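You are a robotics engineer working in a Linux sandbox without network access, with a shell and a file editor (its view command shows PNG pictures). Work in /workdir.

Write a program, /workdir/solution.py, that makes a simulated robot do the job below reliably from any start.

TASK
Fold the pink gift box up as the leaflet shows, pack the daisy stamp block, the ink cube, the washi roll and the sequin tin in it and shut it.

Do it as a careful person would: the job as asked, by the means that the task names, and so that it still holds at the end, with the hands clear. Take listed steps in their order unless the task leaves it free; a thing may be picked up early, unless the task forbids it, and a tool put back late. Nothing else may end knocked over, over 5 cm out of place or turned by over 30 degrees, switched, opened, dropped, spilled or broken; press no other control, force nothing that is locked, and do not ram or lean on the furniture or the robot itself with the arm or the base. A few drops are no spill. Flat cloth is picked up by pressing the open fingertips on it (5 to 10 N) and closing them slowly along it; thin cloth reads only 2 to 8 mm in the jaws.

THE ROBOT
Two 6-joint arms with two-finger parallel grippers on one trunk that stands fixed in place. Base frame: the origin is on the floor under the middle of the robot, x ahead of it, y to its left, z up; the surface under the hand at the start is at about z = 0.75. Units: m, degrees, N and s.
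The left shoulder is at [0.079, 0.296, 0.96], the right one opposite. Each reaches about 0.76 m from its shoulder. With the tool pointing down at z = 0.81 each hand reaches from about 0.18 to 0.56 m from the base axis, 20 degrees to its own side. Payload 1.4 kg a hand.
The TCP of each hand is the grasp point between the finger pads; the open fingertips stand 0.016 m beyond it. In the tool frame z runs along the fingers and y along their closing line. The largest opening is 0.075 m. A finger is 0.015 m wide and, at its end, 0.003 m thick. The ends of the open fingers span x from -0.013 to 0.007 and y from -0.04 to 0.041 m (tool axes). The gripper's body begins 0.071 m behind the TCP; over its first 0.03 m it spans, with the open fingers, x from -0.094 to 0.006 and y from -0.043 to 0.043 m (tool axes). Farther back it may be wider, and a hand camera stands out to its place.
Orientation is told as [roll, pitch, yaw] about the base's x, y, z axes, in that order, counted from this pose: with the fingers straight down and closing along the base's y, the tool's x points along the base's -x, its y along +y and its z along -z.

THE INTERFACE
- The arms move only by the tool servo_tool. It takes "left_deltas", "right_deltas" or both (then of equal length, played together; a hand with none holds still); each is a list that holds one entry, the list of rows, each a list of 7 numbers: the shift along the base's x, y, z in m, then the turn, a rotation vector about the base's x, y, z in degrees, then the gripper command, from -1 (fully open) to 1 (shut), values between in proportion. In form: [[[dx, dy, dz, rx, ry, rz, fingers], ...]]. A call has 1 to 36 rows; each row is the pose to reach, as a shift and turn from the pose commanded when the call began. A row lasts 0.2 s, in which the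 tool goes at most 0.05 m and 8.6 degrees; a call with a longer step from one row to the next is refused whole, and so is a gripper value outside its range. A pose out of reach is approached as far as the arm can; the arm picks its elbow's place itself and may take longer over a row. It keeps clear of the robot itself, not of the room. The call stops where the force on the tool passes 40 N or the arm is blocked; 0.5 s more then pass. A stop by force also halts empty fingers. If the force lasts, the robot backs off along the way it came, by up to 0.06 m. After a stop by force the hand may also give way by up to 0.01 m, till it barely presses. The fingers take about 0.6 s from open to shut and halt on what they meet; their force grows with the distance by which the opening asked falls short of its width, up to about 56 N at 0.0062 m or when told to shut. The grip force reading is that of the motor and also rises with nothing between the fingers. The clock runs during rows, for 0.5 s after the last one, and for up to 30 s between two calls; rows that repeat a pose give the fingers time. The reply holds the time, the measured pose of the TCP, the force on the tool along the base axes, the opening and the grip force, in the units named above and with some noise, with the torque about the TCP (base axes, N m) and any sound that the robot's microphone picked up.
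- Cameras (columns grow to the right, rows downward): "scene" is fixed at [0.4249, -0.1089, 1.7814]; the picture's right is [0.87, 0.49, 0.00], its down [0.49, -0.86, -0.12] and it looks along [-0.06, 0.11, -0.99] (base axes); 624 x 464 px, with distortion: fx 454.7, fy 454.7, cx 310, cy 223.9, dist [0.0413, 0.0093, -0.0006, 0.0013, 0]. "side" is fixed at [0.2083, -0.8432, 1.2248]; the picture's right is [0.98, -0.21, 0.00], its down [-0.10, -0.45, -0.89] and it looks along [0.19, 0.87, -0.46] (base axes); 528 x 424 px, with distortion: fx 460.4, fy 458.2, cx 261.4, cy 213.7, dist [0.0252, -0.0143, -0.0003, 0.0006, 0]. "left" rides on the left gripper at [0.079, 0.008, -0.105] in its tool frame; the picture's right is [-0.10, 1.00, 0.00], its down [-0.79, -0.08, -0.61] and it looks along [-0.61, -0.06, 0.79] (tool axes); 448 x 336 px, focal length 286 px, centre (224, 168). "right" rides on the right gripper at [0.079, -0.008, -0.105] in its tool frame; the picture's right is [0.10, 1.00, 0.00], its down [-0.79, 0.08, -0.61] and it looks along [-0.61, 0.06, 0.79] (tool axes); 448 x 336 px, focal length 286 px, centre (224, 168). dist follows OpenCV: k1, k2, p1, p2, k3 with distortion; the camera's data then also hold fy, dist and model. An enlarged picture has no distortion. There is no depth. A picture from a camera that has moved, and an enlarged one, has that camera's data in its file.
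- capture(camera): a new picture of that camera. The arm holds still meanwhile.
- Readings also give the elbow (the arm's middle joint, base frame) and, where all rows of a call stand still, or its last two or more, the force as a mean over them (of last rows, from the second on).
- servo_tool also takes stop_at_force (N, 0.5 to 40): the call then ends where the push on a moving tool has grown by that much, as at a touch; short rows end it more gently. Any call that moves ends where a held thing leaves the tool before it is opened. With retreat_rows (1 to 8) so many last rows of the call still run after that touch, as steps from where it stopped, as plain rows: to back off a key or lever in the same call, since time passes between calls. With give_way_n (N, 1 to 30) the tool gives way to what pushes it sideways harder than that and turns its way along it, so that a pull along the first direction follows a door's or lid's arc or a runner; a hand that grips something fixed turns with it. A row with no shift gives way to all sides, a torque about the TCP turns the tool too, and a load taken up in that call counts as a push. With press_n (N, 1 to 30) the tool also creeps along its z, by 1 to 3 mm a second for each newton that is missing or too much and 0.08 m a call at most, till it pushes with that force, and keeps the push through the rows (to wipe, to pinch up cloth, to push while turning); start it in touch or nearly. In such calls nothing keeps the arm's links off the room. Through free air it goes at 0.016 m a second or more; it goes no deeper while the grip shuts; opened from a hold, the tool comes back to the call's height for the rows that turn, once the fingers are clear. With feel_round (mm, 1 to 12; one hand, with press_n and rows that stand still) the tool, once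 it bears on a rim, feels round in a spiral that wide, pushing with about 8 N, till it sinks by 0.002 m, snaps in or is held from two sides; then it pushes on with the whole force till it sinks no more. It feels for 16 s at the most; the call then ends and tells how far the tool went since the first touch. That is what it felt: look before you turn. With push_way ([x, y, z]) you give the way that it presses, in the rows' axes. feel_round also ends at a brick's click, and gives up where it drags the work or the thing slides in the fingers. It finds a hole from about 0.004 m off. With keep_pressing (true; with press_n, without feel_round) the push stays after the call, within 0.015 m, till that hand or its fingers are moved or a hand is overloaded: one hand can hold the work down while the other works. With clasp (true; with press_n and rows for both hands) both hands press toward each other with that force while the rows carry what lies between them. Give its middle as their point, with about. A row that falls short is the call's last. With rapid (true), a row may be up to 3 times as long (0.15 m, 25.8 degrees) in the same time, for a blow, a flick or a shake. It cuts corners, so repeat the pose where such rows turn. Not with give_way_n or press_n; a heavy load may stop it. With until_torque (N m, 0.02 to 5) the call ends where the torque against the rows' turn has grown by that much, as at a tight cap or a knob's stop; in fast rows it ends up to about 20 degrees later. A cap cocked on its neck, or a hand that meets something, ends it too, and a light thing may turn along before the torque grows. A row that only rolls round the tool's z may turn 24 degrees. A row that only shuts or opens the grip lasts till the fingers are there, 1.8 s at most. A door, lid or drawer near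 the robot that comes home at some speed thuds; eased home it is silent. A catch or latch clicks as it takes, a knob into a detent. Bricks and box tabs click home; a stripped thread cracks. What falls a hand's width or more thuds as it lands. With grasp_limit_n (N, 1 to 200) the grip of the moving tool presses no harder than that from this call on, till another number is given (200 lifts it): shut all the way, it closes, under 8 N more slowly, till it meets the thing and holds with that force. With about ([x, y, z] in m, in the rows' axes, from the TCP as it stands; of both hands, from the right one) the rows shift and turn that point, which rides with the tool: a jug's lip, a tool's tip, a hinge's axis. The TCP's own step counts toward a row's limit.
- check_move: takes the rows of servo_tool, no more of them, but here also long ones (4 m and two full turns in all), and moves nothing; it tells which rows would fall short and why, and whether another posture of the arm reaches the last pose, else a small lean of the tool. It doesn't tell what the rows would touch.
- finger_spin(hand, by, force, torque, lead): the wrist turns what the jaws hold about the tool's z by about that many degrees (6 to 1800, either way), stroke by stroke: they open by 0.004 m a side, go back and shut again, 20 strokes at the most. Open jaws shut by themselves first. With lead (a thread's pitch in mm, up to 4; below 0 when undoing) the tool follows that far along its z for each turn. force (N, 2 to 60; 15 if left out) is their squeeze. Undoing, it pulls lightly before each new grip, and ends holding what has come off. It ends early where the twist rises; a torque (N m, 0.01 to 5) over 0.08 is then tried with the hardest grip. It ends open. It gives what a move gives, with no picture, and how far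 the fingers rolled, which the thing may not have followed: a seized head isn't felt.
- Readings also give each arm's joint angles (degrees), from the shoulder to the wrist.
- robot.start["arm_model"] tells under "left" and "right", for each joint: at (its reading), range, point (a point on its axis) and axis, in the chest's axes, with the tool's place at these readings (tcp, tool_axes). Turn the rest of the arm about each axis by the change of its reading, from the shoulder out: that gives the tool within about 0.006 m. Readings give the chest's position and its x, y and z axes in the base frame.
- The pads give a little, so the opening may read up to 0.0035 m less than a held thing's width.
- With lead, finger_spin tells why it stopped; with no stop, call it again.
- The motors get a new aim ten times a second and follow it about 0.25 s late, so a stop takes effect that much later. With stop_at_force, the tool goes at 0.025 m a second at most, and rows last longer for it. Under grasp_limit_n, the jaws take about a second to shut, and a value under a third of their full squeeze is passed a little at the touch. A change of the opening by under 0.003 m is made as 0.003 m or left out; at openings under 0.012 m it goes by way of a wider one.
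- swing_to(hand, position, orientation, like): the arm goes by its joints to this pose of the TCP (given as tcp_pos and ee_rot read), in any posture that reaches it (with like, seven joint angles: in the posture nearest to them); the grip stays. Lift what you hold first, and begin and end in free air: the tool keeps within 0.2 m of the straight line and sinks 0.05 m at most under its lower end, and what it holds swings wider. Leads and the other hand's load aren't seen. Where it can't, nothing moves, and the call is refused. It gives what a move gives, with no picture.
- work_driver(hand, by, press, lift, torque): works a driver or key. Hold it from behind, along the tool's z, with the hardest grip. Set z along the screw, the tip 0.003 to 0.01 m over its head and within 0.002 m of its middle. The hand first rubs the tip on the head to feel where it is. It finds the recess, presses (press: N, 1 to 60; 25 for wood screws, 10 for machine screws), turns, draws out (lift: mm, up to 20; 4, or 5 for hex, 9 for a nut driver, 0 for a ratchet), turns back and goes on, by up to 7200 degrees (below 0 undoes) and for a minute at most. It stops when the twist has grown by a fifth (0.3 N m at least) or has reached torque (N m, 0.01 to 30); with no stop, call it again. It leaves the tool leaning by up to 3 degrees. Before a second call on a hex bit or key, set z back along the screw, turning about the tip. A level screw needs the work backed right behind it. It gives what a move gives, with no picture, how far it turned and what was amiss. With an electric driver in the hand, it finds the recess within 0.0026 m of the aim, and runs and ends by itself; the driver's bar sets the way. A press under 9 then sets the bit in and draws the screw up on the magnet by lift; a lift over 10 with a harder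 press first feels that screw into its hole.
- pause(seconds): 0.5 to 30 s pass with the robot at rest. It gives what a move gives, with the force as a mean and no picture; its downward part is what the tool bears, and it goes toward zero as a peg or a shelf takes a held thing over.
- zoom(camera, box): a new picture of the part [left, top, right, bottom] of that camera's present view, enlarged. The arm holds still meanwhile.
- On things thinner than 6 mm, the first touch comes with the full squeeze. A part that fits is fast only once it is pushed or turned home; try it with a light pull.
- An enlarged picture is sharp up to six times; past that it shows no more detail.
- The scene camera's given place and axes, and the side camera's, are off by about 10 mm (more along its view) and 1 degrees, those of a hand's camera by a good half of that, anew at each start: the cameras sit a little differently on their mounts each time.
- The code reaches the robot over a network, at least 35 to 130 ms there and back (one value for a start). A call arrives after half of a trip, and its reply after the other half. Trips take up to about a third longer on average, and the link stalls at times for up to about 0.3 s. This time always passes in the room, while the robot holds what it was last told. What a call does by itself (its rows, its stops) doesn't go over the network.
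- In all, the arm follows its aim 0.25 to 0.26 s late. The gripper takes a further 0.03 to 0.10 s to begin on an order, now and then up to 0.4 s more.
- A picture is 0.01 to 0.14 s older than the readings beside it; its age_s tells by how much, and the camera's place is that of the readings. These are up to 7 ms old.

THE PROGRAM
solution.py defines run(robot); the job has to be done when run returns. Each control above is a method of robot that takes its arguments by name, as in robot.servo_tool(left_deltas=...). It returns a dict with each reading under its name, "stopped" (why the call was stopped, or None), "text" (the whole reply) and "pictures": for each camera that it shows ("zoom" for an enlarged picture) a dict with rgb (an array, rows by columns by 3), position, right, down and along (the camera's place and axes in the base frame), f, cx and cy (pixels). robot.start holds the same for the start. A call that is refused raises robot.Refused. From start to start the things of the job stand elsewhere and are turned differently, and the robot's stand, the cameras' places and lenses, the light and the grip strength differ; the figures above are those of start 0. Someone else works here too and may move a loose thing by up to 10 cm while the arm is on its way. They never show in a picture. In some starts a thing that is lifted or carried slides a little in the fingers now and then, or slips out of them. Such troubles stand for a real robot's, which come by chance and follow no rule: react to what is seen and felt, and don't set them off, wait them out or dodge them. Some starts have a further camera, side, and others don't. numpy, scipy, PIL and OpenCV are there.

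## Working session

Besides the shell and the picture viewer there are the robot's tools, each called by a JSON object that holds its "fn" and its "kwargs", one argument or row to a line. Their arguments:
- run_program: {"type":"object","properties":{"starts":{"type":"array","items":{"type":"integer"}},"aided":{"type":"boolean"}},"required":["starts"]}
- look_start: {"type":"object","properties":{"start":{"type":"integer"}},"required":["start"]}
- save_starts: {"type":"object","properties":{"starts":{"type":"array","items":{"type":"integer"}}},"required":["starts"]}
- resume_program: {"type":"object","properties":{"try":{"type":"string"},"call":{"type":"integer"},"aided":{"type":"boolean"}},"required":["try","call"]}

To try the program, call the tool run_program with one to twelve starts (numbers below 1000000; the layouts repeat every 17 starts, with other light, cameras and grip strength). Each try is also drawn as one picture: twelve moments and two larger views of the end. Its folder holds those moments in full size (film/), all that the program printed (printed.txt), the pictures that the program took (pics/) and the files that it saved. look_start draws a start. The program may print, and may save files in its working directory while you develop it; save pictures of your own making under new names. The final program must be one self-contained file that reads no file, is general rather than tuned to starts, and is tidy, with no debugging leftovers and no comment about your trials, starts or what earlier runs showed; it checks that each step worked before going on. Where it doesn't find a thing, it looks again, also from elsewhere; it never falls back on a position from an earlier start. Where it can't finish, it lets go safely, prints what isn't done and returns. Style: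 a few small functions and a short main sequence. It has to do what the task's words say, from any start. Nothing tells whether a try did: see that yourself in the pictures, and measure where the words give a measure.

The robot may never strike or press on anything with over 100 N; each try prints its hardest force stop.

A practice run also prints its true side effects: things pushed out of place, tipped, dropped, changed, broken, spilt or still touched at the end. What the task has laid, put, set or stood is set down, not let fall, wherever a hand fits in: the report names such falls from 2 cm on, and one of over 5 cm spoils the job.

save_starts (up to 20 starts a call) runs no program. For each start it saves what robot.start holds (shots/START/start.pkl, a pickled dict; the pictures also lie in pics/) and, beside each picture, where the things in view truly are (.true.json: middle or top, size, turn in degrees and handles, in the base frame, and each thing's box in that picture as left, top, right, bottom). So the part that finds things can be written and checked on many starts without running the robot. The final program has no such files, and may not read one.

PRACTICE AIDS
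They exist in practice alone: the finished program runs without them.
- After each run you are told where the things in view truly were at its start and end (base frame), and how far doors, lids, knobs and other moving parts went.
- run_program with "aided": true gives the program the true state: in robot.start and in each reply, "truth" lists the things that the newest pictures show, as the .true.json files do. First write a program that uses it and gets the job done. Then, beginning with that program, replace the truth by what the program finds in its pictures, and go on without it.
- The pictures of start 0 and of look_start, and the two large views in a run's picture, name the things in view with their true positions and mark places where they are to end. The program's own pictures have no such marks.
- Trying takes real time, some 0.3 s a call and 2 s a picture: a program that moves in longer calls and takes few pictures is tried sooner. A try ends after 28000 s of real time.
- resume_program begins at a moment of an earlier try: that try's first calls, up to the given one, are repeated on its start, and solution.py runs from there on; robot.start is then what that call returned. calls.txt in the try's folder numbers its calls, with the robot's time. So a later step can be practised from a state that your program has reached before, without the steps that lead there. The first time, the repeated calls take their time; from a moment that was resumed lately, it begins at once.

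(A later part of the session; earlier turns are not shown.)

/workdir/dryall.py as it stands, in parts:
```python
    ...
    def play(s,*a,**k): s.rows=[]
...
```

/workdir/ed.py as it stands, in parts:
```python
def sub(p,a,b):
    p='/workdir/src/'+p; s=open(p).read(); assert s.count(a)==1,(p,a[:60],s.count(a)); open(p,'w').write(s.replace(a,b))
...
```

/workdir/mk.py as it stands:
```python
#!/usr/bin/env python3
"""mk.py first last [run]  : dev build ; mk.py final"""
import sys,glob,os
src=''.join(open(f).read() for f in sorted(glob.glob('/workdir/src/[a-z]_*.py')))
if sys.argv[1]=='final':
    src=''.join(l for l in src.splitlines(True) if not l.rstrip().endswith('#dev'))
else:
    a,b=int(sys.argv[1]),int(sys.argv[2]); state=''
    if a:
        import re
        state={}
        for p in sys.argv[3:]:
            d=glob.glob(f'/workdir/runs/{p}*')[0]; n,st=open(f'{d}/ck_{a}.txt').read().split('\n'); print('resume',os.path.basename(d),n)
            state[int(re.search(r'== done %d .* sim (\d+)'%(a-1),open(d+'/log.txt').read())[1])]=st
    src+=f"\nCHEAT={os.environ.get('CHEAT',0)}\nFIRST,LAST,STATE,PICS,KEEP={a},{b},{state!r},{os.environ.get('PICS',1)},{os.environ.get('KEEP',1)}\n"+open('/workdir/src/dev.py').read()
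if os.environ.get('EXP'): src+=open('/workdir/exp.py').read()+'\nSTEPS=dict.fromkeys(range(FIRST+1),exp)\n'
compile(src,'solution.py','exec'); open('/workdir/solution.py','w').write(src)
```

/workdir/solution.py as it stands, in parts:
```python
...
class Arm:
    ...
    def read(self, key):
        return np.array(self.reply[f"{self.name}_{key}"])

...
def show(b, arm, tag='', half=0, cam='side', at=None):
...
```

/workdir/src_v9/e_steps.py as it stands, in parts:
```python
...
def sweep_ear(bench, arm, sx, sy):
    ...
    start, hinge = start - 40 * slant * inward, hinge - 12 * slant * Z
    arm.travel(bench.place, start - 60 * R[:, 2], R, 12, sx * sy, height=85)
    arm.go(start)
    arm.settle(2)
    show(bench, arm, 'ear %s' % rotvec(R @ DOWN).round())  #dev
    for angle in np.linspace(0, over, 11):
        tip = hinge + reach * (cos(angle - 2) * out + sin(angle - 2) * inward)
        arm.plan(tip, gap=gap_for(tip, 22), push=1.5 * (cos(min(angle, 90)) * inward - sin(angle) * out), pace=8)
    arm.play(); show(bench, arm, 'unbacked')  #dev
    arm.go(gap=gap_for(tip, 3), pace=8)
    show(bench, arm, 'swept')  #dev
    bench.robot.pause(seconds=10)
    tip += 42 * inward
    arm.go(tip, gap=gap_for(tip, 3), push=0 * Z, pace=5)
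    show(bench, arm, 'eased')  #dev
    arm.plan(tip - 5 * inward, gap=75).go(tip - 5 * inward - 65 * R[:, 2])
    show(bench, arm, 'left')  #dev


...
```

View /workdir/v1.png

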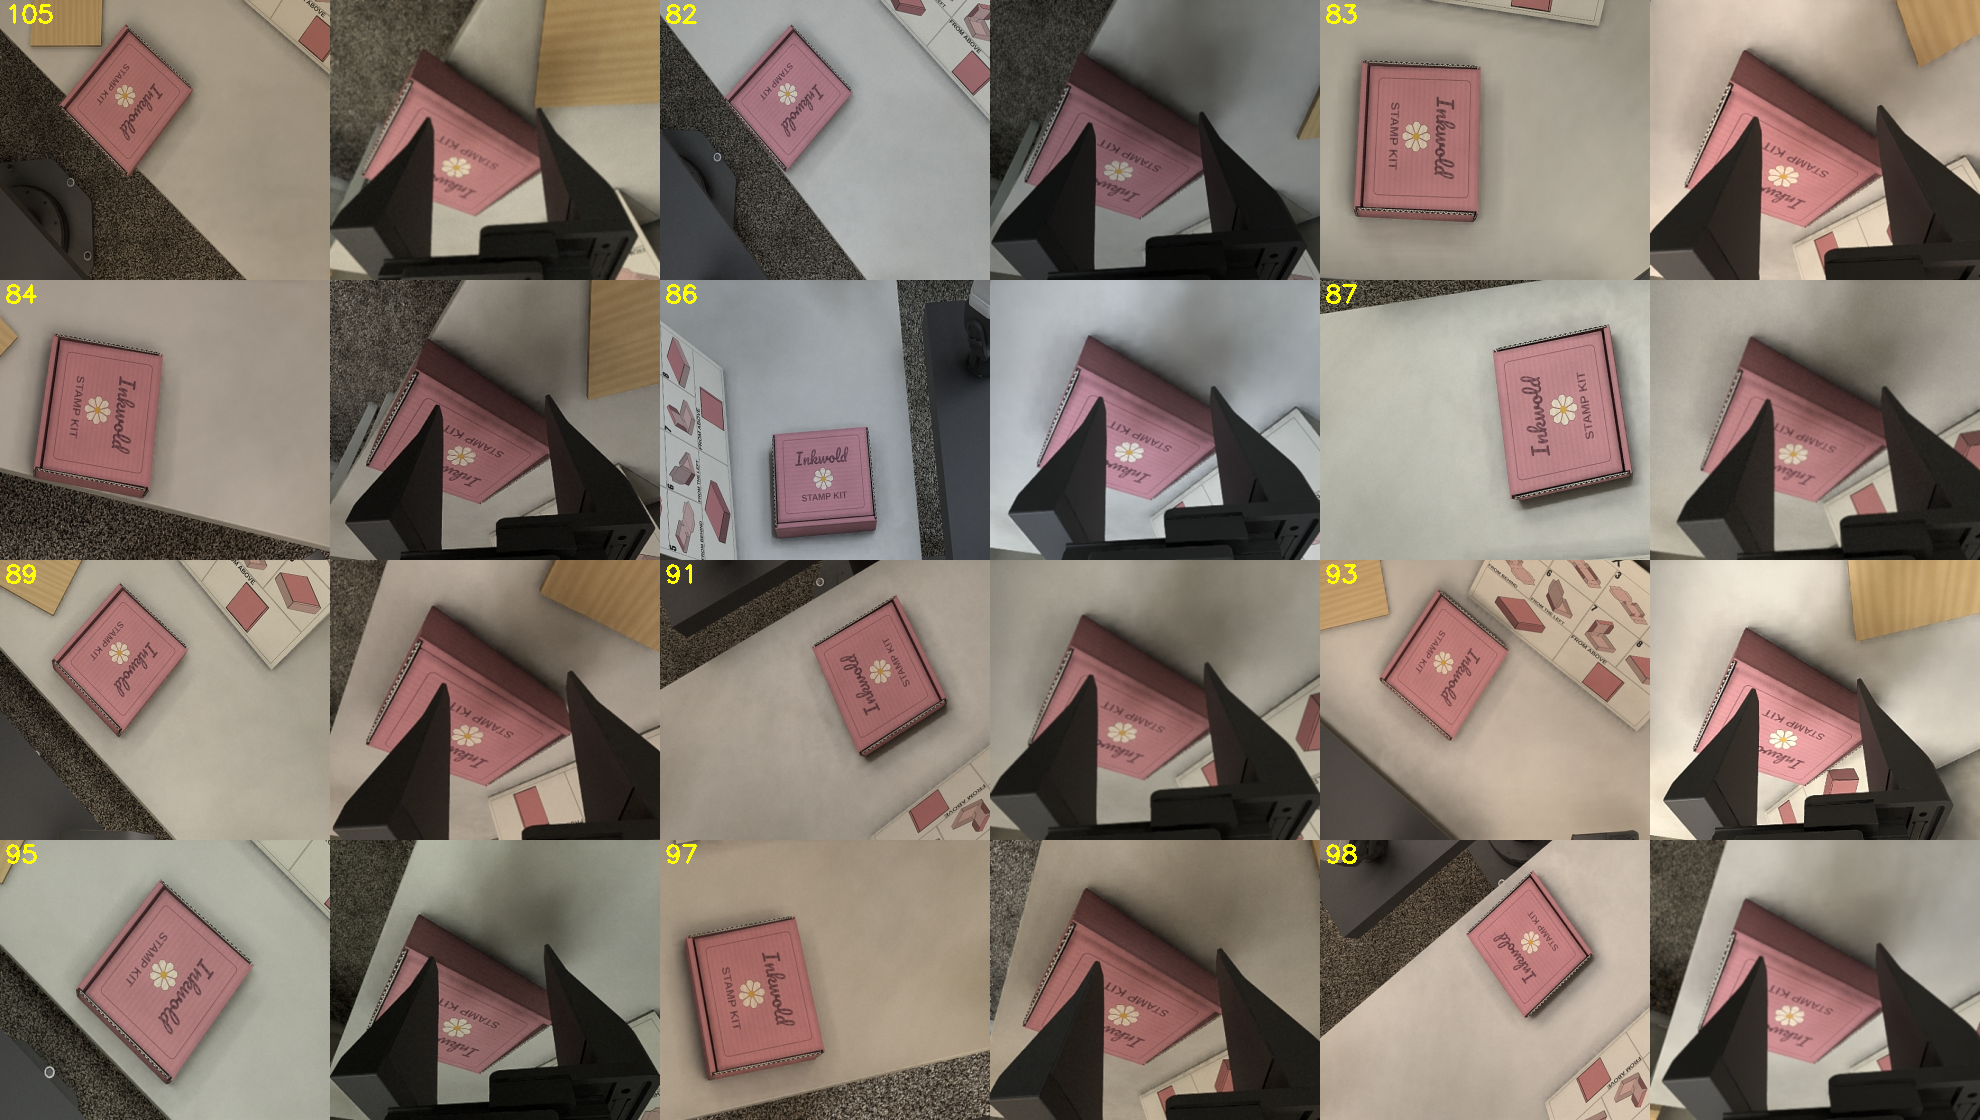

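```bash
cd /workdir && python3 - <<'E'
exec(open('/workdir/ed.py').read())
sub('e_steps.py',"    arm.play(); show(bench, arm, 'unbacked')  #dev\n","    arm.play()\n    show(bench, arm, 'unbacked')  #dev\n")
E
grep -h '#dev' src/[a-e]_*.py | grep -vE '^\s*(log|show|keep|report)\(' | cut -c1-160; ./mk.py final; python3 - <<'E'
import ast,collections,builtins
src=open('/workdir/solution.py').read(); t=ast.parse(src)
loads=collections.Counter(n.id for n in ast.walk(t) if isinstance(n,ast.Name) and isinstance(n.ctx,ast.Load))
attrs=collections.Counter(n.attr for n in ast.walk(t) if isinstance(n,ast.Attribute) and isinstance(n.ctx,ast.Load))
defs={n.name for n in ast.walk(t) if isinstance(n,(ast.FunctionDef,ast.ClassDef))}
stores={n.id for n in ast.walk(t) if isinstance(n,ast.Name) and isinstance(n.ctx,ast.Store)}|{n.arg for n in ast.walk(t) if isinstance(n,ast.arg)}|{(a.asname or a.name) for n in ast.walk(t) if isinstance(n,(ast.Import,ast.ImportFrom)) for a in n.names}
print('unused',[d for d in defs|stores if not loads[d] and not attrs[d]])
print('undefined',[n for n in loads if n not in defs|stores and not hasattr(builtins,n)])
print('attr unused',{n.attr for n in ast.walk(t) if isinstance(n,ast.Attribute) and isinstance(n.ctx,ast.Store) and not attrs[n.attr]})
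for f in ast.walk(t):
    if isinstance(f,ast.FunctionDef):
        used={n.id for n in ast.walk(f) if isinstance(n,ast.Name) and isinstance(n.ctx,ast.Load)}
        un=[a.arg for a in f.args.args if a.arg not in used]+[n.id for n in ast.walk(f) if isinstance(n,ast.Name) and isinstance(n.ctx,ast.Store) and n.id not in used and n.id!='_']
        if un: print(f.name,un)
        if f.end_lineno-f.lineno>24: print('long',f.name,f.end_lineno-f.lineno)
E
grep -n -E 'truth|open\(|#dev|pickle' solution.py; cat dryall.py | cut -c1-220; cat dry17.py
```

```text
            if miss > 2: log('IK short', self.name, round(miss), q)  #dev
        remarks(self.reply)  #dev
                remarks(self.reply)  #dev
        self.last_x = {**getattr(self, 'last_x', {}), score: x[9 + len(names):]}  #dev
        self.last_x = {}  #dev
        if len(places) > 1: log('  elsewhere?', between(self.place, found))  #dev
    true_box(bench)  #dev
        if front % 45 == 0: show(None, arm, front)  #dev
        if globals().get('ABORT') and over == ABORT[0]: ABORT.pop(0); raise Stuck('test')  #dev
        if over in (149, 181, 213): show(None, arm, (over, (arm.push @ arm.frame[:3, :3]).round().astype(int).tolist()))  #dev
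        try:  #dev
            move_box(bench, *HANDY); pick(bench, name); put(bench, free_spot(SPOTS[name], before))  #dev
            if added(): return  #dev
        except Stuck as e: log('NOTE', e)  #dev
        continue  #dev
    if lid in (12, 30, 60, 70, 76, 84): show(None, arm, lid)  #dev
unused ['_', '__init__', 'run']
undefined ['trouble']
attr unused set()
long move_box 25
long click_tabs 26
long raise_back 26
exec(open('/workdir/off.py').read())
import sys, traceback
EDGES={8:150,3:350,**dict.fromkeys((0,1,2,6,7,9,15),200),**dict.fromkeys((4,10,12,13),250),**dict.fromkeys((5,11,14,16),300)}
def hand_points(gap):
    P=[]
    for s in (1,-1):
        for h,t in ((0,2.5),(26,7),(50,15),(75,22)):
            P+=[(x,s*(gap/2+t),16-h) for x in (6.5,-5.5-0.87*h)]
        P+=[(x,s*43,16-h) for x in (6,-97) for h in (78,103)]+[(x,s*35,16-h) for x in (-10,-80) for h in (150,200)]
        P+=[(x,s*20,16-h) for x in (70,100) for h in (108,157)]
    return np.array(P)
def dry_layout(i,steps=None,edge=None,verbose=False):
    r=Fake(i); b=Bench(r); t=truth(i); bx=t['pink gift box']
    b.place=pose(world(bx['centre'])*[1,1,0],turn(Z,bx['yaw']-180)); b.edge=EDGES[i]; b.far=apply(b.place,RIM)[:,0].max()
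    c=np.mean([world(t[n]['centre']) for n in THINGS],0); yaw=t['daisy stamp block']['yaw']-4
    b.board=apply(pose(c,turn(Z,yaw)),[(x,y,0) for x in range(-75,76,5) for y in range(-90,91,5)])[:,:2]
    class R:
        Refused=KeyError
        def pause(s,**k): pass
    b.robot=R(); notes={}
    def where():
        return '/'.join(f.name for f in traceback.extract_stack() if f.name in 'drag carry stroke lay_over sweep_ear hold raise_front raise_front_again swing_lid_over roll_over click_tabs peer pick'.split() or f.name in 
    cur=['']
    def note(kind,v):
        if v>0: k=(where(),kind); notes[k]=max(notes.get(k,0),round(v))
    def queue(s,q,grip=None):
        QUEUE(s,q,grip); H=hand_points(s.gap); C=apply(s.rows[-1][0],HAND); P=apply(s.true_tool(q),H)
        note('platform',np.minimum(184-C[:,0],260-C[:,2]).max())
        note('leaflet',(P[:,0]-0.75*P[:,2]-(b.far+3)).max())
        if 'pack' not in where(): note('board',np.minimum(8-cdist(P[:,:2],b.board).min(1),12-P[:,2]).max())
        if 'pack' not in where(): note('things',np.minimum(36-cdist(P[:,:2],[world(t[n]['centre'])[:2] for n in THINGS]).min(1),33-P[:,2]).max())
        lead=s.friction()*s.way+s.load()*(1/STIFFNESS+FLEX); note('limit',np.maximum(q+lead-s.high,s.low-q-lead).max()-2)
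    def plan(s,at=None,R=None,*a,**k):
        first=s.aim(); PLAN(s,at,R,*a,**k); note('ik',norm(between(s.aim(),pose(first[:3,3] if at is None else at, first[:3,:3] if R is None else R))*[1,1,1,2,2,2])-2); return s
    def play(s,*a,**k): s.rows=[]
    def touch(s,**k):
        p=s.aim()[:3,3]; p[2]=3 if p[2]<30 else 51; s.go(p)
    Arm.queue,Arm.plan,Arm.play,Arm.touch=queue,plan,play,touch; Arm.joints=lambda s:s.q+FLEX*s.load(); Arm.opening=lambda s:s.gap
    def look(s,name=None,*v):
        if name=='front': s.angles.update(dict(front=90,top=82,inner=97) if s.angles['front']>10 else dict(front=50,top=60,inner=60))
        elif name=='lid': s.angles.update(lid=30 if s.angles['lid']<10 else 75 if s.angles['lid']<50 else 93,back=88 if s.angles['lid']>10 else 55)
        elif name:
            a=s.angles[name]; seq=[24,43,62,80,87] if 'side' in name else [32,61,96] if 'wing' in name else {'flap':[28,57,70],'top':[17]}.get(name,[a])
            s.angles[name]=min([x for x in seq if x>a]+[seq[-1]])
        else: places.append((*s.place[:2,3].round().astype(int).tolist(),round(rotvec(s.place[:3,:3])[2])))
    Bench.look=look; places=[]; b.left.clicked=True
    G=globals(); thing=lambda name: pose(world(t[name]['centre'])*[1,1,0]+9*Z,turn(Z,t[name]['yaw']))
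    done=[]
    def put_(b,spot): done.append(cur[0]); return ORIG['put'](b,spot)
    G['put']=put_
    G['locate']=lambda b,name: (b.let_go(),(b.place if name in done else thing(name),np.vstack([apply(thing(n),[(23*cos(a),23*sin(a),28) for a in range(0,360,20)]) for n in THINGS if n!=name])))[1]; G['find_thing']=lambd
    for fn in ('fold_up','fold_ear','pack'):
        def wrap(b,name,*a,fn=fn,**k): cur[0]=name; ORIG[fn](b,name,*a,**k); cur[0]=''
        G[fn]=wrap
    b.left.park(); b.right.park()
    for st in list(STEPS.values())[1:]:
        try: st(b)
        except Stuck as e: notes[(st.__name__,cur[0],str(e))]=1
    print(i,'edge',b.edge,places); [print('     ',*k,v) for k,v in notes.items()]
QUEUE,PLAN=Arm.queue,Arm.plan; ORIG={k:globals()[k] for k in ('fold_up','fold_ear','pack','put')}
exec(open('/workdir/dryall.py').read())
import multiprocessing as mp, io, contextlib
def job(i):
    f=io.StringIO()
    with contextlib.redirect_stdout(f): dry_layout(i)
    L=f.getvalue().splitlines()
    return (L[0] if i in (3,8) else str(i))+' '+'; '.join(l.strip().split('/')[-1] for l in L[1:])
with mp.Pool(2) as p: print(*p.map(job,[int(a) for a in sys.argv[1:]] or range(17)),sep='\n')
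```

```bash
cd /workdir && wc -l solution.py && grep -n "truth\|#dev\|open(" solution.py | head; cp solution.py solution_final_v1.py
```

```text
1497 solution.py
```

{"fn": "run_program", "kwargs": {
  "starts": [106,107,108,109,110,111,112,113,114,115,116,117]
}}

```text
start 106: the program ran to its end; ended at 1502 s after 626 calls; force stops 0; side effects: none; picture: runs/124_start106/film.png
truly, at the start (base frame, m): pink gift box middle [0.431, -0.19, 0.751], turned 141.0 degrees; daisy stamp block middle [0.361, 0.151, 0.768], turned 20.0 degrees; pink gift box inside top [0.43, -0.191, 0.753], turned 141.0 degrees; ink cube middle [0.438, 0.173, 0.768], turned 10.0 degrees; washi roll middle [0.386, 0.065, 0.768], turned -164.0 degrees; sequin tin middle [0.463, 0.087, 0.767], turned 26.0 degrees; pink gift box right side middle [0.338, -0.113, 0.751], turned to 0.0 degrees (shut 90.0, open 0.0); pink gift box right back ear middle [0.268, -0.198, 0.751], turned to 0.0 degrees (shut 90.0, open 0.0); pink gift box right front ear middle [0.41, -0.026, 0.751], turned to -0.0 degrees (shut 90.0, open 0.0); pink gift box back wall middle [0.361, -0.275, 0.751], turned to -0.0 degrees (shut 90.0, open 0.0); pink gift box front wall middle [0.502, -0.104, 0.751], turned to -0.0 degrees (shut 90.0, open 0.0); pink gift box right lid wing middle [0.206, -0.289, 0.751], turned to 0.0 degrees (shut 90.0, open 0.0); order board middle [0.412, 0.119, 0.754], turned 16.0 degrees; pink gift box wall top middle [0.519, -0.083, 0.751], turned to -0.0 degrees (shut 90.0, open 0.0); pink gift box inner wall middle [0.536, -0.062, 0.751], turned to -0.0 degrees (shut 90.0, open 0.0); pink gift box lid middle [0.294, -0.357, 0.751], turned to -0.0 degrees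 (shut 90.0, open 0.0)
truly, at the end (base frame, m): pink gift box middle [0.392, -0.13, 0.751], turned 180.0 degrees; daisy stamp block middle [0.354, -0.159, 0.763], turned 0.0 degrees; pink gift box inside top [0.392, -0.132, 0.753], turned 180.0 degrees; ink cube middle [0.433, -0.157, 0.763], turned -75.0 degrees; washi roll middle [0.357, -0.102, 0.763], turned 159.0 degrees; sequin tin middle [0.435, -0.101, 0.762], turned -24.0 degrees; pink gift box right back ear middle [0.322, -0.213, 0.776], turned to 89.4 degrees (shut 90.0, open 0.0); pink gift box back wall middle [0.392, -0.218, 0.776], turned to 87.5 degrees (shut 90.0, open 0.0); pink gift box left back ear middle [0.461, -0.214, 0.775], turned to 89.4 degrees (shut 90.0, open 0.0)
truly, parts that move: pink gift box right side turns from 90 (shut) to 0 (open) degrees: 0 at the start, 0 to 143.9 on the way, 89.6 at the end; pink gift box right back ear turns from 90 (shut) to 0 (open) degrees: 0 at the start, -22 to 153.2 on the way, 89.4 at the end; pink gift box right front ear turns from 90 (shut) to 0 (open) degrees: -0 at the start, -22 to 152.5 on the way, 89.6 at the end; pink gift box back wall turns from 90 (shut) to 0 (open) degrees: -0 at the start, -0.4 to 90.5 on the way, 87.5 at the end; pink gift box front wall turns from 90 (shut) to 0 (open) degrees: -0 at the start, -0.1 to 90.8 on the way, 89.4 at the end; pink gift box right lid wing turns from 90 (shut) to 0 (open) degrees: 0 at the start, 0 to 156.5 on the way, 93.5 at the end; pink gift box wall top turns from 90 (shut) to 0 (open) degrees: -0 at the start, -0 to 98.2 on the way, 91.7 at the end; pink gift box inner wall turns from 90 (shut) to 0 (open) degrees: -0 at the start, -0 to 110.9 on the way, 87.4 at the end
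The box is folded, packed and shut.

start 107: the program ran to its end; ended at 1608 s after 655 calls; force stops 0; side effects: none; picture: runs/124_start107/film.png
truly, at the start (base frame, m): pink gift box middle [0.486, -0.206, 0.751], turned 171.0 degrees; daisy stamp block middle [0.509, 0.186, 0.768], turned 39.0 degrees; pink gift box inside top [0.486, -0.208, 0.753], turned 171.0 degrees; ink cube middle [0.574, 0.232, 0.768], turned 29.0 degrees; washi roll middle [0.561, 0.113, 0.768], turned -145.0 degrees; sequin tin middle [0.626, 0.159, 0.767], turned 45.0 degrees; pink gift box right front ear middle [0.384, -0.077, 0.751], turned to -0.0 degrees (shut 90.0, open 0.0); pink gift box right side middle [0.367, -0.188, 0.751], turned to 0.0 degrees (shut 90.0, open 0.0); order board middle [0.568, 0.172, 0.754], turned 35.0 degrees; pink gift box front wall middle [0.503, -0.097, 0.751], turned to -0.0 degrees (shut 90.0, open 0.0); pink gift box wall top middle [0.507, -0.07, 0.751], turned to -0.0 degrees (shut 90.0, open 0.0); pink gift box inner wall middle [0.511, -0.043, 0.751], turned to 0.0 degrees (shut 90.0, open 0.0); pink gift box right back ear middle [0.351, -0.297, 0.751], turned to 0.0 degrees (shut 90.0, open 0.0); pink gift box back wall middle [0.47, -0.316, 0.751], turned to -0.0 degrees (shut 90.0, open 0.0); pink gift box right lid wing middle [0.344, -0.407, 0.751], turned to 0.0 degrees (shut 90.0, open 0.0); pink gift box left front ear middle [0.622, -0.113, 0.751], turned to -0.0 degrees (shut 90.0, open 0.0)
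truly, at the end (base frame, m): pink gift box middle [0.4, -0.13, 0.751], turned -179.0 degrees; daisy stamp block middle [0.36, -0.166, 0.763], turned 1.0 degrees; pink gift box inside top [0.4, -0.131, 0.753], turned -179.0 degrees; ink cube middle [0.441, -0.159, 0.763], turned 31.0 degrees; washi roll middle [0.357, -0.103, 0.763], turned 160.0 degrees; sequin tin middle [0.441, -0.105, 0.762], turned 0.0 degrees; pink gift box right back ear middle [0.332, -0.215, 0.776], turned to 89.4 degrees (shut 90.0, open 0.0); pink gift box back wall middle [0.402, -0.217, 0.776], turned to 87.5 degrees (shut 90.0, open 0.0); pink gift box left back ear middle [0.471, -0.211, 0.776], turned to 89.4 degrees (shut 90.0, open 0.0); pink gift box right lid wing middle [0.309, -0.137, 0.778], turned to 94.4 degrees (shut 90.0, open 0.0)
truly, parts that move: pink gift box right front ear turns from 90 (shut) to 0 (open) degrees: -0 at the start, -24.5 to 149.5 on the way, 89.6 at the end; pink gift box right side turns from 90 (shut) to 0 (open) degrees: 0 at the start, 0 to 144.8 on the way, 89.6 at the end; pink gift box front wall turns from 90 (shut) to 0 (open) degrees: -0 at the start, -0.1 to 90.8 on the way, 89.4 at the end; pink gift box wall top turns from 90 (shut) to 0 (open) degrees: -0 at the start, -0 to 98.4 on the way, 91.6 at the end; pink gift box inner wall turns from 90 (shut) to 0 (open) degrees: 0 at the start, -0.8 to 108 on the way, 87.5 at the end; pink gift box right back ear turns from 90 (shut) to 0 (open) degrees: 0 at the start, -24.5 to 150.3 on the way, 89.4 at the end; pink gift box back wall turns from 90 (shut) to 0 (open) degrees: -0 at the start, -0.4 to 90.5 on the way, 87.5 at the end; pink gift box right lid wing turns from 90 (shut) to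 0 (open) degrees: 0 at the start, 0 to 158.3 on the way, 94.4 at the end
The box is folded, packed and shut.

start 108: the program ran to its end; ended at 1554 s after 661 calls; force stops 0; side effects: none; picture: runs/124_start108/film.png
truly, at the start (base frame, m): pink gift box middle [0.411, -0.119, 0.751], turned -171.0 degrees; daisy stamp block middle [0.35, 0.221, 0.768], turned 65.0 degrees; pink gift box inside top [0.411, -0.121, 0.753], turned -171.0 degrees; ink cube middle [0.389, 0.291, 0.768], turned 55.0 degrees; washi roll middle [0.428, 0.177, 0.768], turned -119.0 degrees; sequin tin middle [0.467, 0.247, 0.767], turned 71.0 degrees; pink gift box right side middle [0.292, -0.138, 0.751], turned to 0.0 degrees (shut 90.0, open 0.0); pink gift box right front ear middle [0.274, -0.027, 0.751], turned to -0.0 degrees (shut 90.0, open 0.0); order board middle [0.409, 0.234, 0.754], turned 61.0 degrees; pink gift box front wall middle [0.394, -0.009, 0.751], turned to -0.0 degrees (shut 90.0, open 0.0); pink gift box wall top middle [0.389, 0.018, 0.751], turned to -0.0 degrees (shut 90.0, open 0.0); pink gift box inner wall middle [0.385, 0.044, 0.751], turned to 0.0 degrees (shut 90.0, open 0.0); pink gift box right back ear middle [0.309, -0.247, 0.751], turned to 0.0 degrees (shut 90.0, open 0.0); pink gift box back wall middle [0.428, -0.228, 0.751], turned to -0.0 degrees (shut 90.0, open 0.0); pink gift box left side middle [0.53, -0.1, 0.751], turned to 0.0 degrees (shut 90.0, open 0.0); pink gift box left front ear middle [0.512, 0.011, 0.751], turned to -0.0 degrees (shut 90.0, open 0.0)
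truly, at the end (base frame, m): pink gift box middle [0.388, -0.145, 0.751], turned -179.0 degrees; daisy stamp block middle [0.349, -0.174, 0.763], turned 2.0 degrees; pink gift box inside top [0.388, -0.147, 0.753], turned -179.0 degrees; ink cube middle [0.43, -0.173, 0.763], turned 17.0 degrees; washi roll middle [0.349, -0.111, 0.763], turned 175.0 degrees; sequin tin middle [0.428, -0.118, 0.762], turned 19.0 degrees; pink gift box right back ear middle [0.32, -0.23, 0.776], turned to 89.4 degrees (shut 90.0, open 0.0); pink gift box back wall middle [0.389, -0.233, 0.776], turned to 87.5 degrees (shut 90.0, open 0.0); order board middle [0.415, 0.242, 0.754], turned 63.0 degrees; pink gift box left back ear middle [0.459, -0.227, 0.776], turned to 89.4 degrees (shut 90.0, open 0.0); pink gift box right lid wing middle [0.297, -0.152, 0.777], turned to 93.3 degrees (shut 90.0, open 0.0); pink gift box right side middle [0.291, -0.147, 0.776], turned to 89.7 degrees (shut 90.0, open 0.0); pink gift box lid middle [0.388, -0.152, 0.796], turned to 94.8 degrees (shut 90.0, open 0.0)
truly, parts that move: pink gift box right side turns from 90 (shut) to 0 (open) degrees: 0 at the start, 0 to 144.7 on the way, 89.7 at the end; pink gift box right front ear turns from 90 (shut) to 0 (open) degrees: -0 at the start, -24 to 149.4 on the way, 89.6 at the end; pink gift box front wall turns from 90 (shut) to 0 (open) degrees: -0 at the start, -0.1 to 90.7 on the way, 89.4 at the end; pink gift box wall top turns from 90 (shut) to 0 (open) degrees: -0 at the start, -0 to 98.5 on the way, 94.1 at the end; pink gift box inner wall turns from 90 (shut) to 0 (open) degrees: 0 at the start, 0 to 109.1 on the way, 85 at the end; pink gift box right back ear turns from 90 (shut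) to 0 (open) degrees: 0 at the start, -24 to 148.6 on the way, 89.4 at the end; pink gift box back wall turns from 90 (shut) to 0 (open) degrees: -0 at the start, -0.9 to 90.5 on the way, 87.5 at the end; pink gift box left side turns from 90 (shut) to 0 (open) degrees: 0 at the start, 0 to 143.2 on the way, 89.7 at the end
The box is folded, packed and shut.

start 109: the program ran to its end; ended at 1518 s after 658 calls; force stops 0; side effects: none; picture: runs/124_start109/film.png
truly, at the start (base frame, m): pink gift box middle [0.435, -0.116, 0.751], turned 172.0 degrees; daisy stamp block middle [0.45, 0.257, 0.768], turned -80.0 degrees; pink gift box inside top [0.435, -0.117, 0.753], turned 172.0 degrees; ink cube middle [0.459, 0.177, 0.768], turned -90.0 degrees; washi roll middle [0.36, 0.246, 0.768], turned 96.0 degrees; sequin tin middle [0.369, 0.167, 0.767], turned -74.0 degrees; pink gift box right side middle [0.315, -0.098, 0.751], turned to 0.0 degrees (shut 90.0, open 0.0); pink gift box right front ear middle [0.332, 0.013, 0.751], turned to -0.0 degrees (shut 90.0, open 0.0); pink gift box right back ear middle [0.299, -0.207, 0.751], turned to 0.0 degrees (shut 90.0, open 0.0); pink gift box front wall middle [0.451, -0.006, 0.751], turned to -0.0 degrees (shut 90.0, open 0.0); pink gift box wall top middle [0.455, 0.021, 0.751], turned to -0.0 degrees (shut 90.0, open 0.0); pink gift box inner wall middle [0.459, 0.048, 0.751], turned to 0.0 degrees (shut 90.0, open 0.0); pink gift box back wall middle [0.419, -0.225, 0.751], turned to -0.0 degrees (shut 90.0, open 0.0); pink gift box right lid wing middle [0.293, -0.316, 0.751], turned to 0.0 degrees (shut 90.0, open 0.0); order board middle [0.409, 0.212, 0.754], turned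 -84.0 degrees; pink gift box left side middle [0.554, -0.133, 0.751], turned to 0.0 degrees (shut 90.0, open 0.0)
truly, at the end (base frame, m): pink gift box middle [0.381, -0.145, 0.751], turned -180.0 degrees; daisy stamp block middle [0.341, -0.17, 0.763], turned -180.0 degrees; pink gift box inside top [0.381, -0.146, 0.753], turned -180.0 degrees; ink cube middle [0.42, -0.168, 0.763], turned -150.0 degrees; washi roll middle [0.342, -0.107, 0.763], turned 27.0 degrees; sequin tin middle [0.421, -0.107, 0.762], turned -134.0 degrees; pink gift box right back ear middle [0.312, -0.229, 0.776], turned to 89.4 degrees (shut 90.0, open 0.0); pink gift box back wall middle [0.382, -0.232, 0.776], turned to 87.5 degrees (shut 90.0, open 0.0); order board middle [0.412, 0.209, 0.754], turned -84.0 degrees; pink gift box left back ear middle [0.452, -0.228, 0.776], turned to 89.4 degrees (shut 90.0, open 0.0); pink gift box right lid wing middle [0.29, -0.15, 0.778], turned to 92.3 degrees (shut 90.0, open 0.0)
truly, parts that move: pink gift box right side turns from 90 (shut) to 0 (open) degrees: 0 at the start, 0 to 141.3 on the way, 89.6 at the end; pink gift box right front ear turns from 90 (shut) to 0 (open) degrees: -0 at the start, -14.2 to 150.6 on the way, 89.6 at the end; pink gift box right back ear turns from 90 (shut) to 0 (open) degrees: 0 at the start, -14.2 to 151 on the way, 89.4 at the end; pink gift box front wall turns from 90 (shut) to 0 (open) degrees: -0 at the start, -0.1 to 90.9 on the way, 89.4 at the end; pink gift box wall top turns from 90 (shut) to 0 (open) degrees: -0 at the start, -0 to 98.3 on the way, 91 at the end; pink gift box inner wall turns from 90 (shut) to 0 (open) degrees: 0 at the start, -0.2 to 109.5 on the way, 88.1 at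 the end; pink gift box back wall turns from 90 (shut) to 0 (open) degrees: -0 at the start, -0.3 to 90.5 on the way, 87.5 at the end; pink gift box right lid wing turns from 90 (shut) to 0 (open) degrees: 0 at the start, 0 to 154.7 on the way, 92.3 at the end
The box is folded, packed and shut.

start 110: the program ran to its end; ended at 1739 s after 753 calls; force stops 0; side effects: none; picture: runs/124_start110/film.png
truly, at the start (base frame, m): pink gift box middle [0.367, -0.228, 0.751], turned 179.0 degrees; daisy stamp block middle [0.442, 0.105, 0.768], turned -127.0 degrees; pink gift box inside top [0.367, -0.23, 0.753], turned 179.0 degrees; ink cube middle [0.39, 0.044, 0.768], turned -137.0 degrees; washi roll middle [0.374, 0.164, 0.768], turned 49.0 degrees; sequin tin middle [0.322, 0.103, 0.767], turned -121.0 degrees; pink gift box front wall middle [0.37, -0.117, 0.751], turned to -0.0 degrees (shut 90.0, open 0.0); pink gift box right side middle [0.247, -0.225, 0.751], turned to 0.0 degrees (shut 90.0, open 0.0); pink gift box wall top middle [0.37, -0.09, 0.751], turned to -0.0 degrees (shut 90.0, open 0.0); pink gift box right front ear middle [0.249, -0.113, 0.751], turned to -0.0 degrees (shut 90.0, open 0.0); pink gift box back wall middle [0.365, -0.339, 0.751], turned to -0.0 degrees (shut 90.0, open 0.0); pink gift box inner wall middle [0.371, -0.063, 0.751], turned to 0.0 degrees (shut 90.0, open 0.0); pink gift box left side middle [0.488, -0.231, 0.751], turned to 0.0 degrees (shut 90.0, open 0.0); pink gift box right back ear middle [0.245, -0.336, 0.751], turned to 0.0 degrees (shut 90.0, open 0.0); pink gift box left front ear middle [0.49, -0.118, 0.751], turned to -0.0 degrees (shut 90.0, open 0.0); pink gift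 box left back ear middle [0.485, -0.341, 0.751], turned to 0.0 degrees (shut 90.0, open 0.0)
truly, at the end (base frame, m): pink gift box middle [0.387, -0.145, 0.751], turned -179.0 degrees; daisy stamp block middle [0.348, -0.176, 0.763], turned -163.0 degrees; pink gift box inside top [0.387, -0.147, 0.753], turned -179.0 degrees; ink cube middle [0.428, -0.169, 0.763], turned -164.0 degrees; washi roll middle [0.347, -0.108, 0.763], turned -9.0 degrees; sequin tin middle [0.427, -0.108, 0.762], turned -150.0 degrees; pink gift box right back ear middle [0.32, -0.23, 0.776], turned to 89.4 degrees (shut 90.0, open 0.0); pink gift box back wall middle [0.389, -0.233, 0.776], turned to 87.5 degrees (shut 90.0, open 0.0); pink gift box left back ear middle [0.459, -0.227, 0.776], turned to 89.4 degrees (shut 90.0, open 0.0); pink gift box right lid wing middle [0.296, -0.152, 0.777], turned to 93.0 degrees (shut 90.0, open 0.0); pink gift box right side middle [0.291, -0.147, 0.776], turned to 89.6 degrees (shut 90.0, open 0.0); pink gift box lid middle [0.388, -0.152, 0.796], turned to 94.8 degrees (shut 90.0, open 0.0); gift box leaflet middle [0.624, -0.327, 0.883], turned -88.0 degrees
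truly, parts that move: pink gift box front wall turns from 90 (shut) to 0 (open) degrees: -0 at the start, -0.1 to 91.3 on the way, 89.4 at the end; pink gift box right side turns from 90 (shut) to 0 (open) degrees: 0 at the start, 0 to 139.6 on the way, 89.6 at the end; pink gift box wall top turns from 90 (shut) to 0 (open) degrees: -0 at the start, -0 to 90.3 on the way, 88.6 at the end; pink gift box right front ear turns from 90 (shut) to 0 (open) degrees: -0 at the start, -10.6 to 150.6 on the way, 89.6 at the end; pink gift box back wall turns from 90 (shut) to 0 (open) degrees: -0 at the start, -0.4 to 90.5 on the way, 87.5 at the end; pink gift box inner wall turns from 90 (shut) to 0 (open) degrees: 0 at the start, -0.4 to 110.3 on the way, 90.6 at the end; pink gift box left side turns from 90 (shut) to 0 (open) degrees: 0 at the start, 0 to 141.4 on the way, 89.9 at the end; pink gift box right back ear turns from 90 (shut) to 0 (open) degrees: 0 at the start, -10.6 to 152.6 on the way, 89.4 at the end
The box is folded, packed and shut.

start 111: the program ran to its end; ended at 1503 s after 653 calls; force stops 0; side effects: none; picture: runs/124_start111/film.png
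truly, at the start (base frame, m): pink gift box middle [0.398, -0.153, 0.751], turned -177.0 degrees; daisy stamp block middle [0.499, 0.195, 0.768], turned -88.0 degrees; pink gift box inside top [0.398, -0.155, 0.753], turned -177.0 degrees; ink cube middle [0.497, 0.115, 0.768], turned -98.0 degrees; washi roll middle [0.409, 0.197, 0.768], turned 88.0 degrees; sequin tin middle [0.407, 0.117, 0.767], turned -82.0 degrees; pink gift box right side middle [0.278, -0.16, 0.751], turned to 0.0 degrees (shut 90.0, open 0.0); pink gift box right front ear middle [0.272, -0.048, 0.751], turned to -0.0 degrees (shut 90.0, open 0.0); pink gift box front wall middle [0.392, -0.043, 0.751], turned to -0.0 degrees (shut 90.0, open 0.0); pink gift box wall top middle [0.391, -0.015, 0.751], turned to -0.0 degrees (shut 90.0, open 0.0); pink gift box inner wall middle [0.389, 0.011, 0.751], turned to 0.0 degrees (shut 90.0, open 0.0); pink gift box right back ear middle [0.284, -0.27, 0.751], turned to 0.0 degrees (shut 90.0, open 0.0); pink gift box back wall middle [0.404, -0.264, 0.751], turned to -0.0 degrees (shut 90.0, open 0.0); pink gift box left side middle [0.519, -0.147, 0.751], turned to 0.0 degrees (shut 90.0, open 0.0); pink gift box left front ear middle [0.513, -0.035, 0.751], turned to -0.0 degrees (shut 90.0, open 0.0); order board middle [0.453, 0.156, 0.754], turned -92.0 degrees
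truly, at the end (base frame, m): pink gift box middle [0.385, -0.146, 0.751], turned -180.0 degrees; daisy stamp block middle [0.346, -0.176, 0.763], turned -179.0 degrees; pink gift box inside top [0.385, -0.148, 0.753], turned -180.0 degrees; ink cube middle [0.425, -0.174, 0.763], turned -150.0 degrees; washi roll middle [0.346, -0.116, 0.763], turned 22.0 degrees; sequin tin middle [0.425, -0.118, 0.762], turned -133.0 degrees; pink gift box right back ear middle [0.316, -0.23, 0.776], turned to 89.4 degrees (shut 90.0, open 0.0); pink gift box back wall middle [0.386, -0.234, 0.776], turned to 87.5 degrees (shut 90.0, open 0.0); pink gift box left back ear middle [0.455, -0.23, 0.776], turned to 89.4 degrees (shut 90.0, open 0.0); pink gift box right lid wing middle [0.294, -0.151, 0.777], turned to 92.3 degrees (shut 90.0, open 0.0); pink gift box right side middle [0.289, -0.147, 0.776], turned to 89.6 degrees (shut 90.0, open 0.0); pink gift box lid middle [0.385, -0.154, 0.796], turned to 94.8 degrees (shut 90.0, open 0.0)
truly, parts that move: pink gift box right side turns from 90 (shut) to 0 (open) degrees: 0 at the start, 0 to 144.9 on the way, 89.6 at the end; pink gift box right front ear turns from 90 (shut) to 0 (open) degrees: -0 at the start, -24.5 to 150.9 on the way, 89.6 at the end; pink gift box front wall turns from 90 (shut) to 0 (open) degrees: -0 at the start, -0.1 to 90.8 on the way, 89.4 at the end; pink gift box wall top turns from 90 (shut) to 0 (open) degrees: -0 at the start, -0 to 98.5 on the way, 90 at the end; pink gift box inner wall turns from 90 (shut) to 0 (open) degrees: 0 at the start, -1.2 to 110.8 on the way, 89.2 at the end; pink gift box right back ear turns from 90 (shut) to 0 (open) degrees: 0 at the start, -24.5 to 151.9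 on the way, 89.4 at the end; pink gift box back wall turns from 90 (shut) to 0 (open) degrees: -0 at the start, -0.2 to 90.5 on the way, 87.5 at the end; pink gift box left side turns from 90 (shut) to 0 (open) degrees: 0 at the start, 0 to 144 on the way, 89.6 at the end
The box is folded, packed and shut.

start 112: the program ran to its end; ended at 1691 s after 736 calls; force stops 1, the hardest at 40 N; side effects: ink cube was let fall 5 cm into its place; picture: runs/124_start112/film.png
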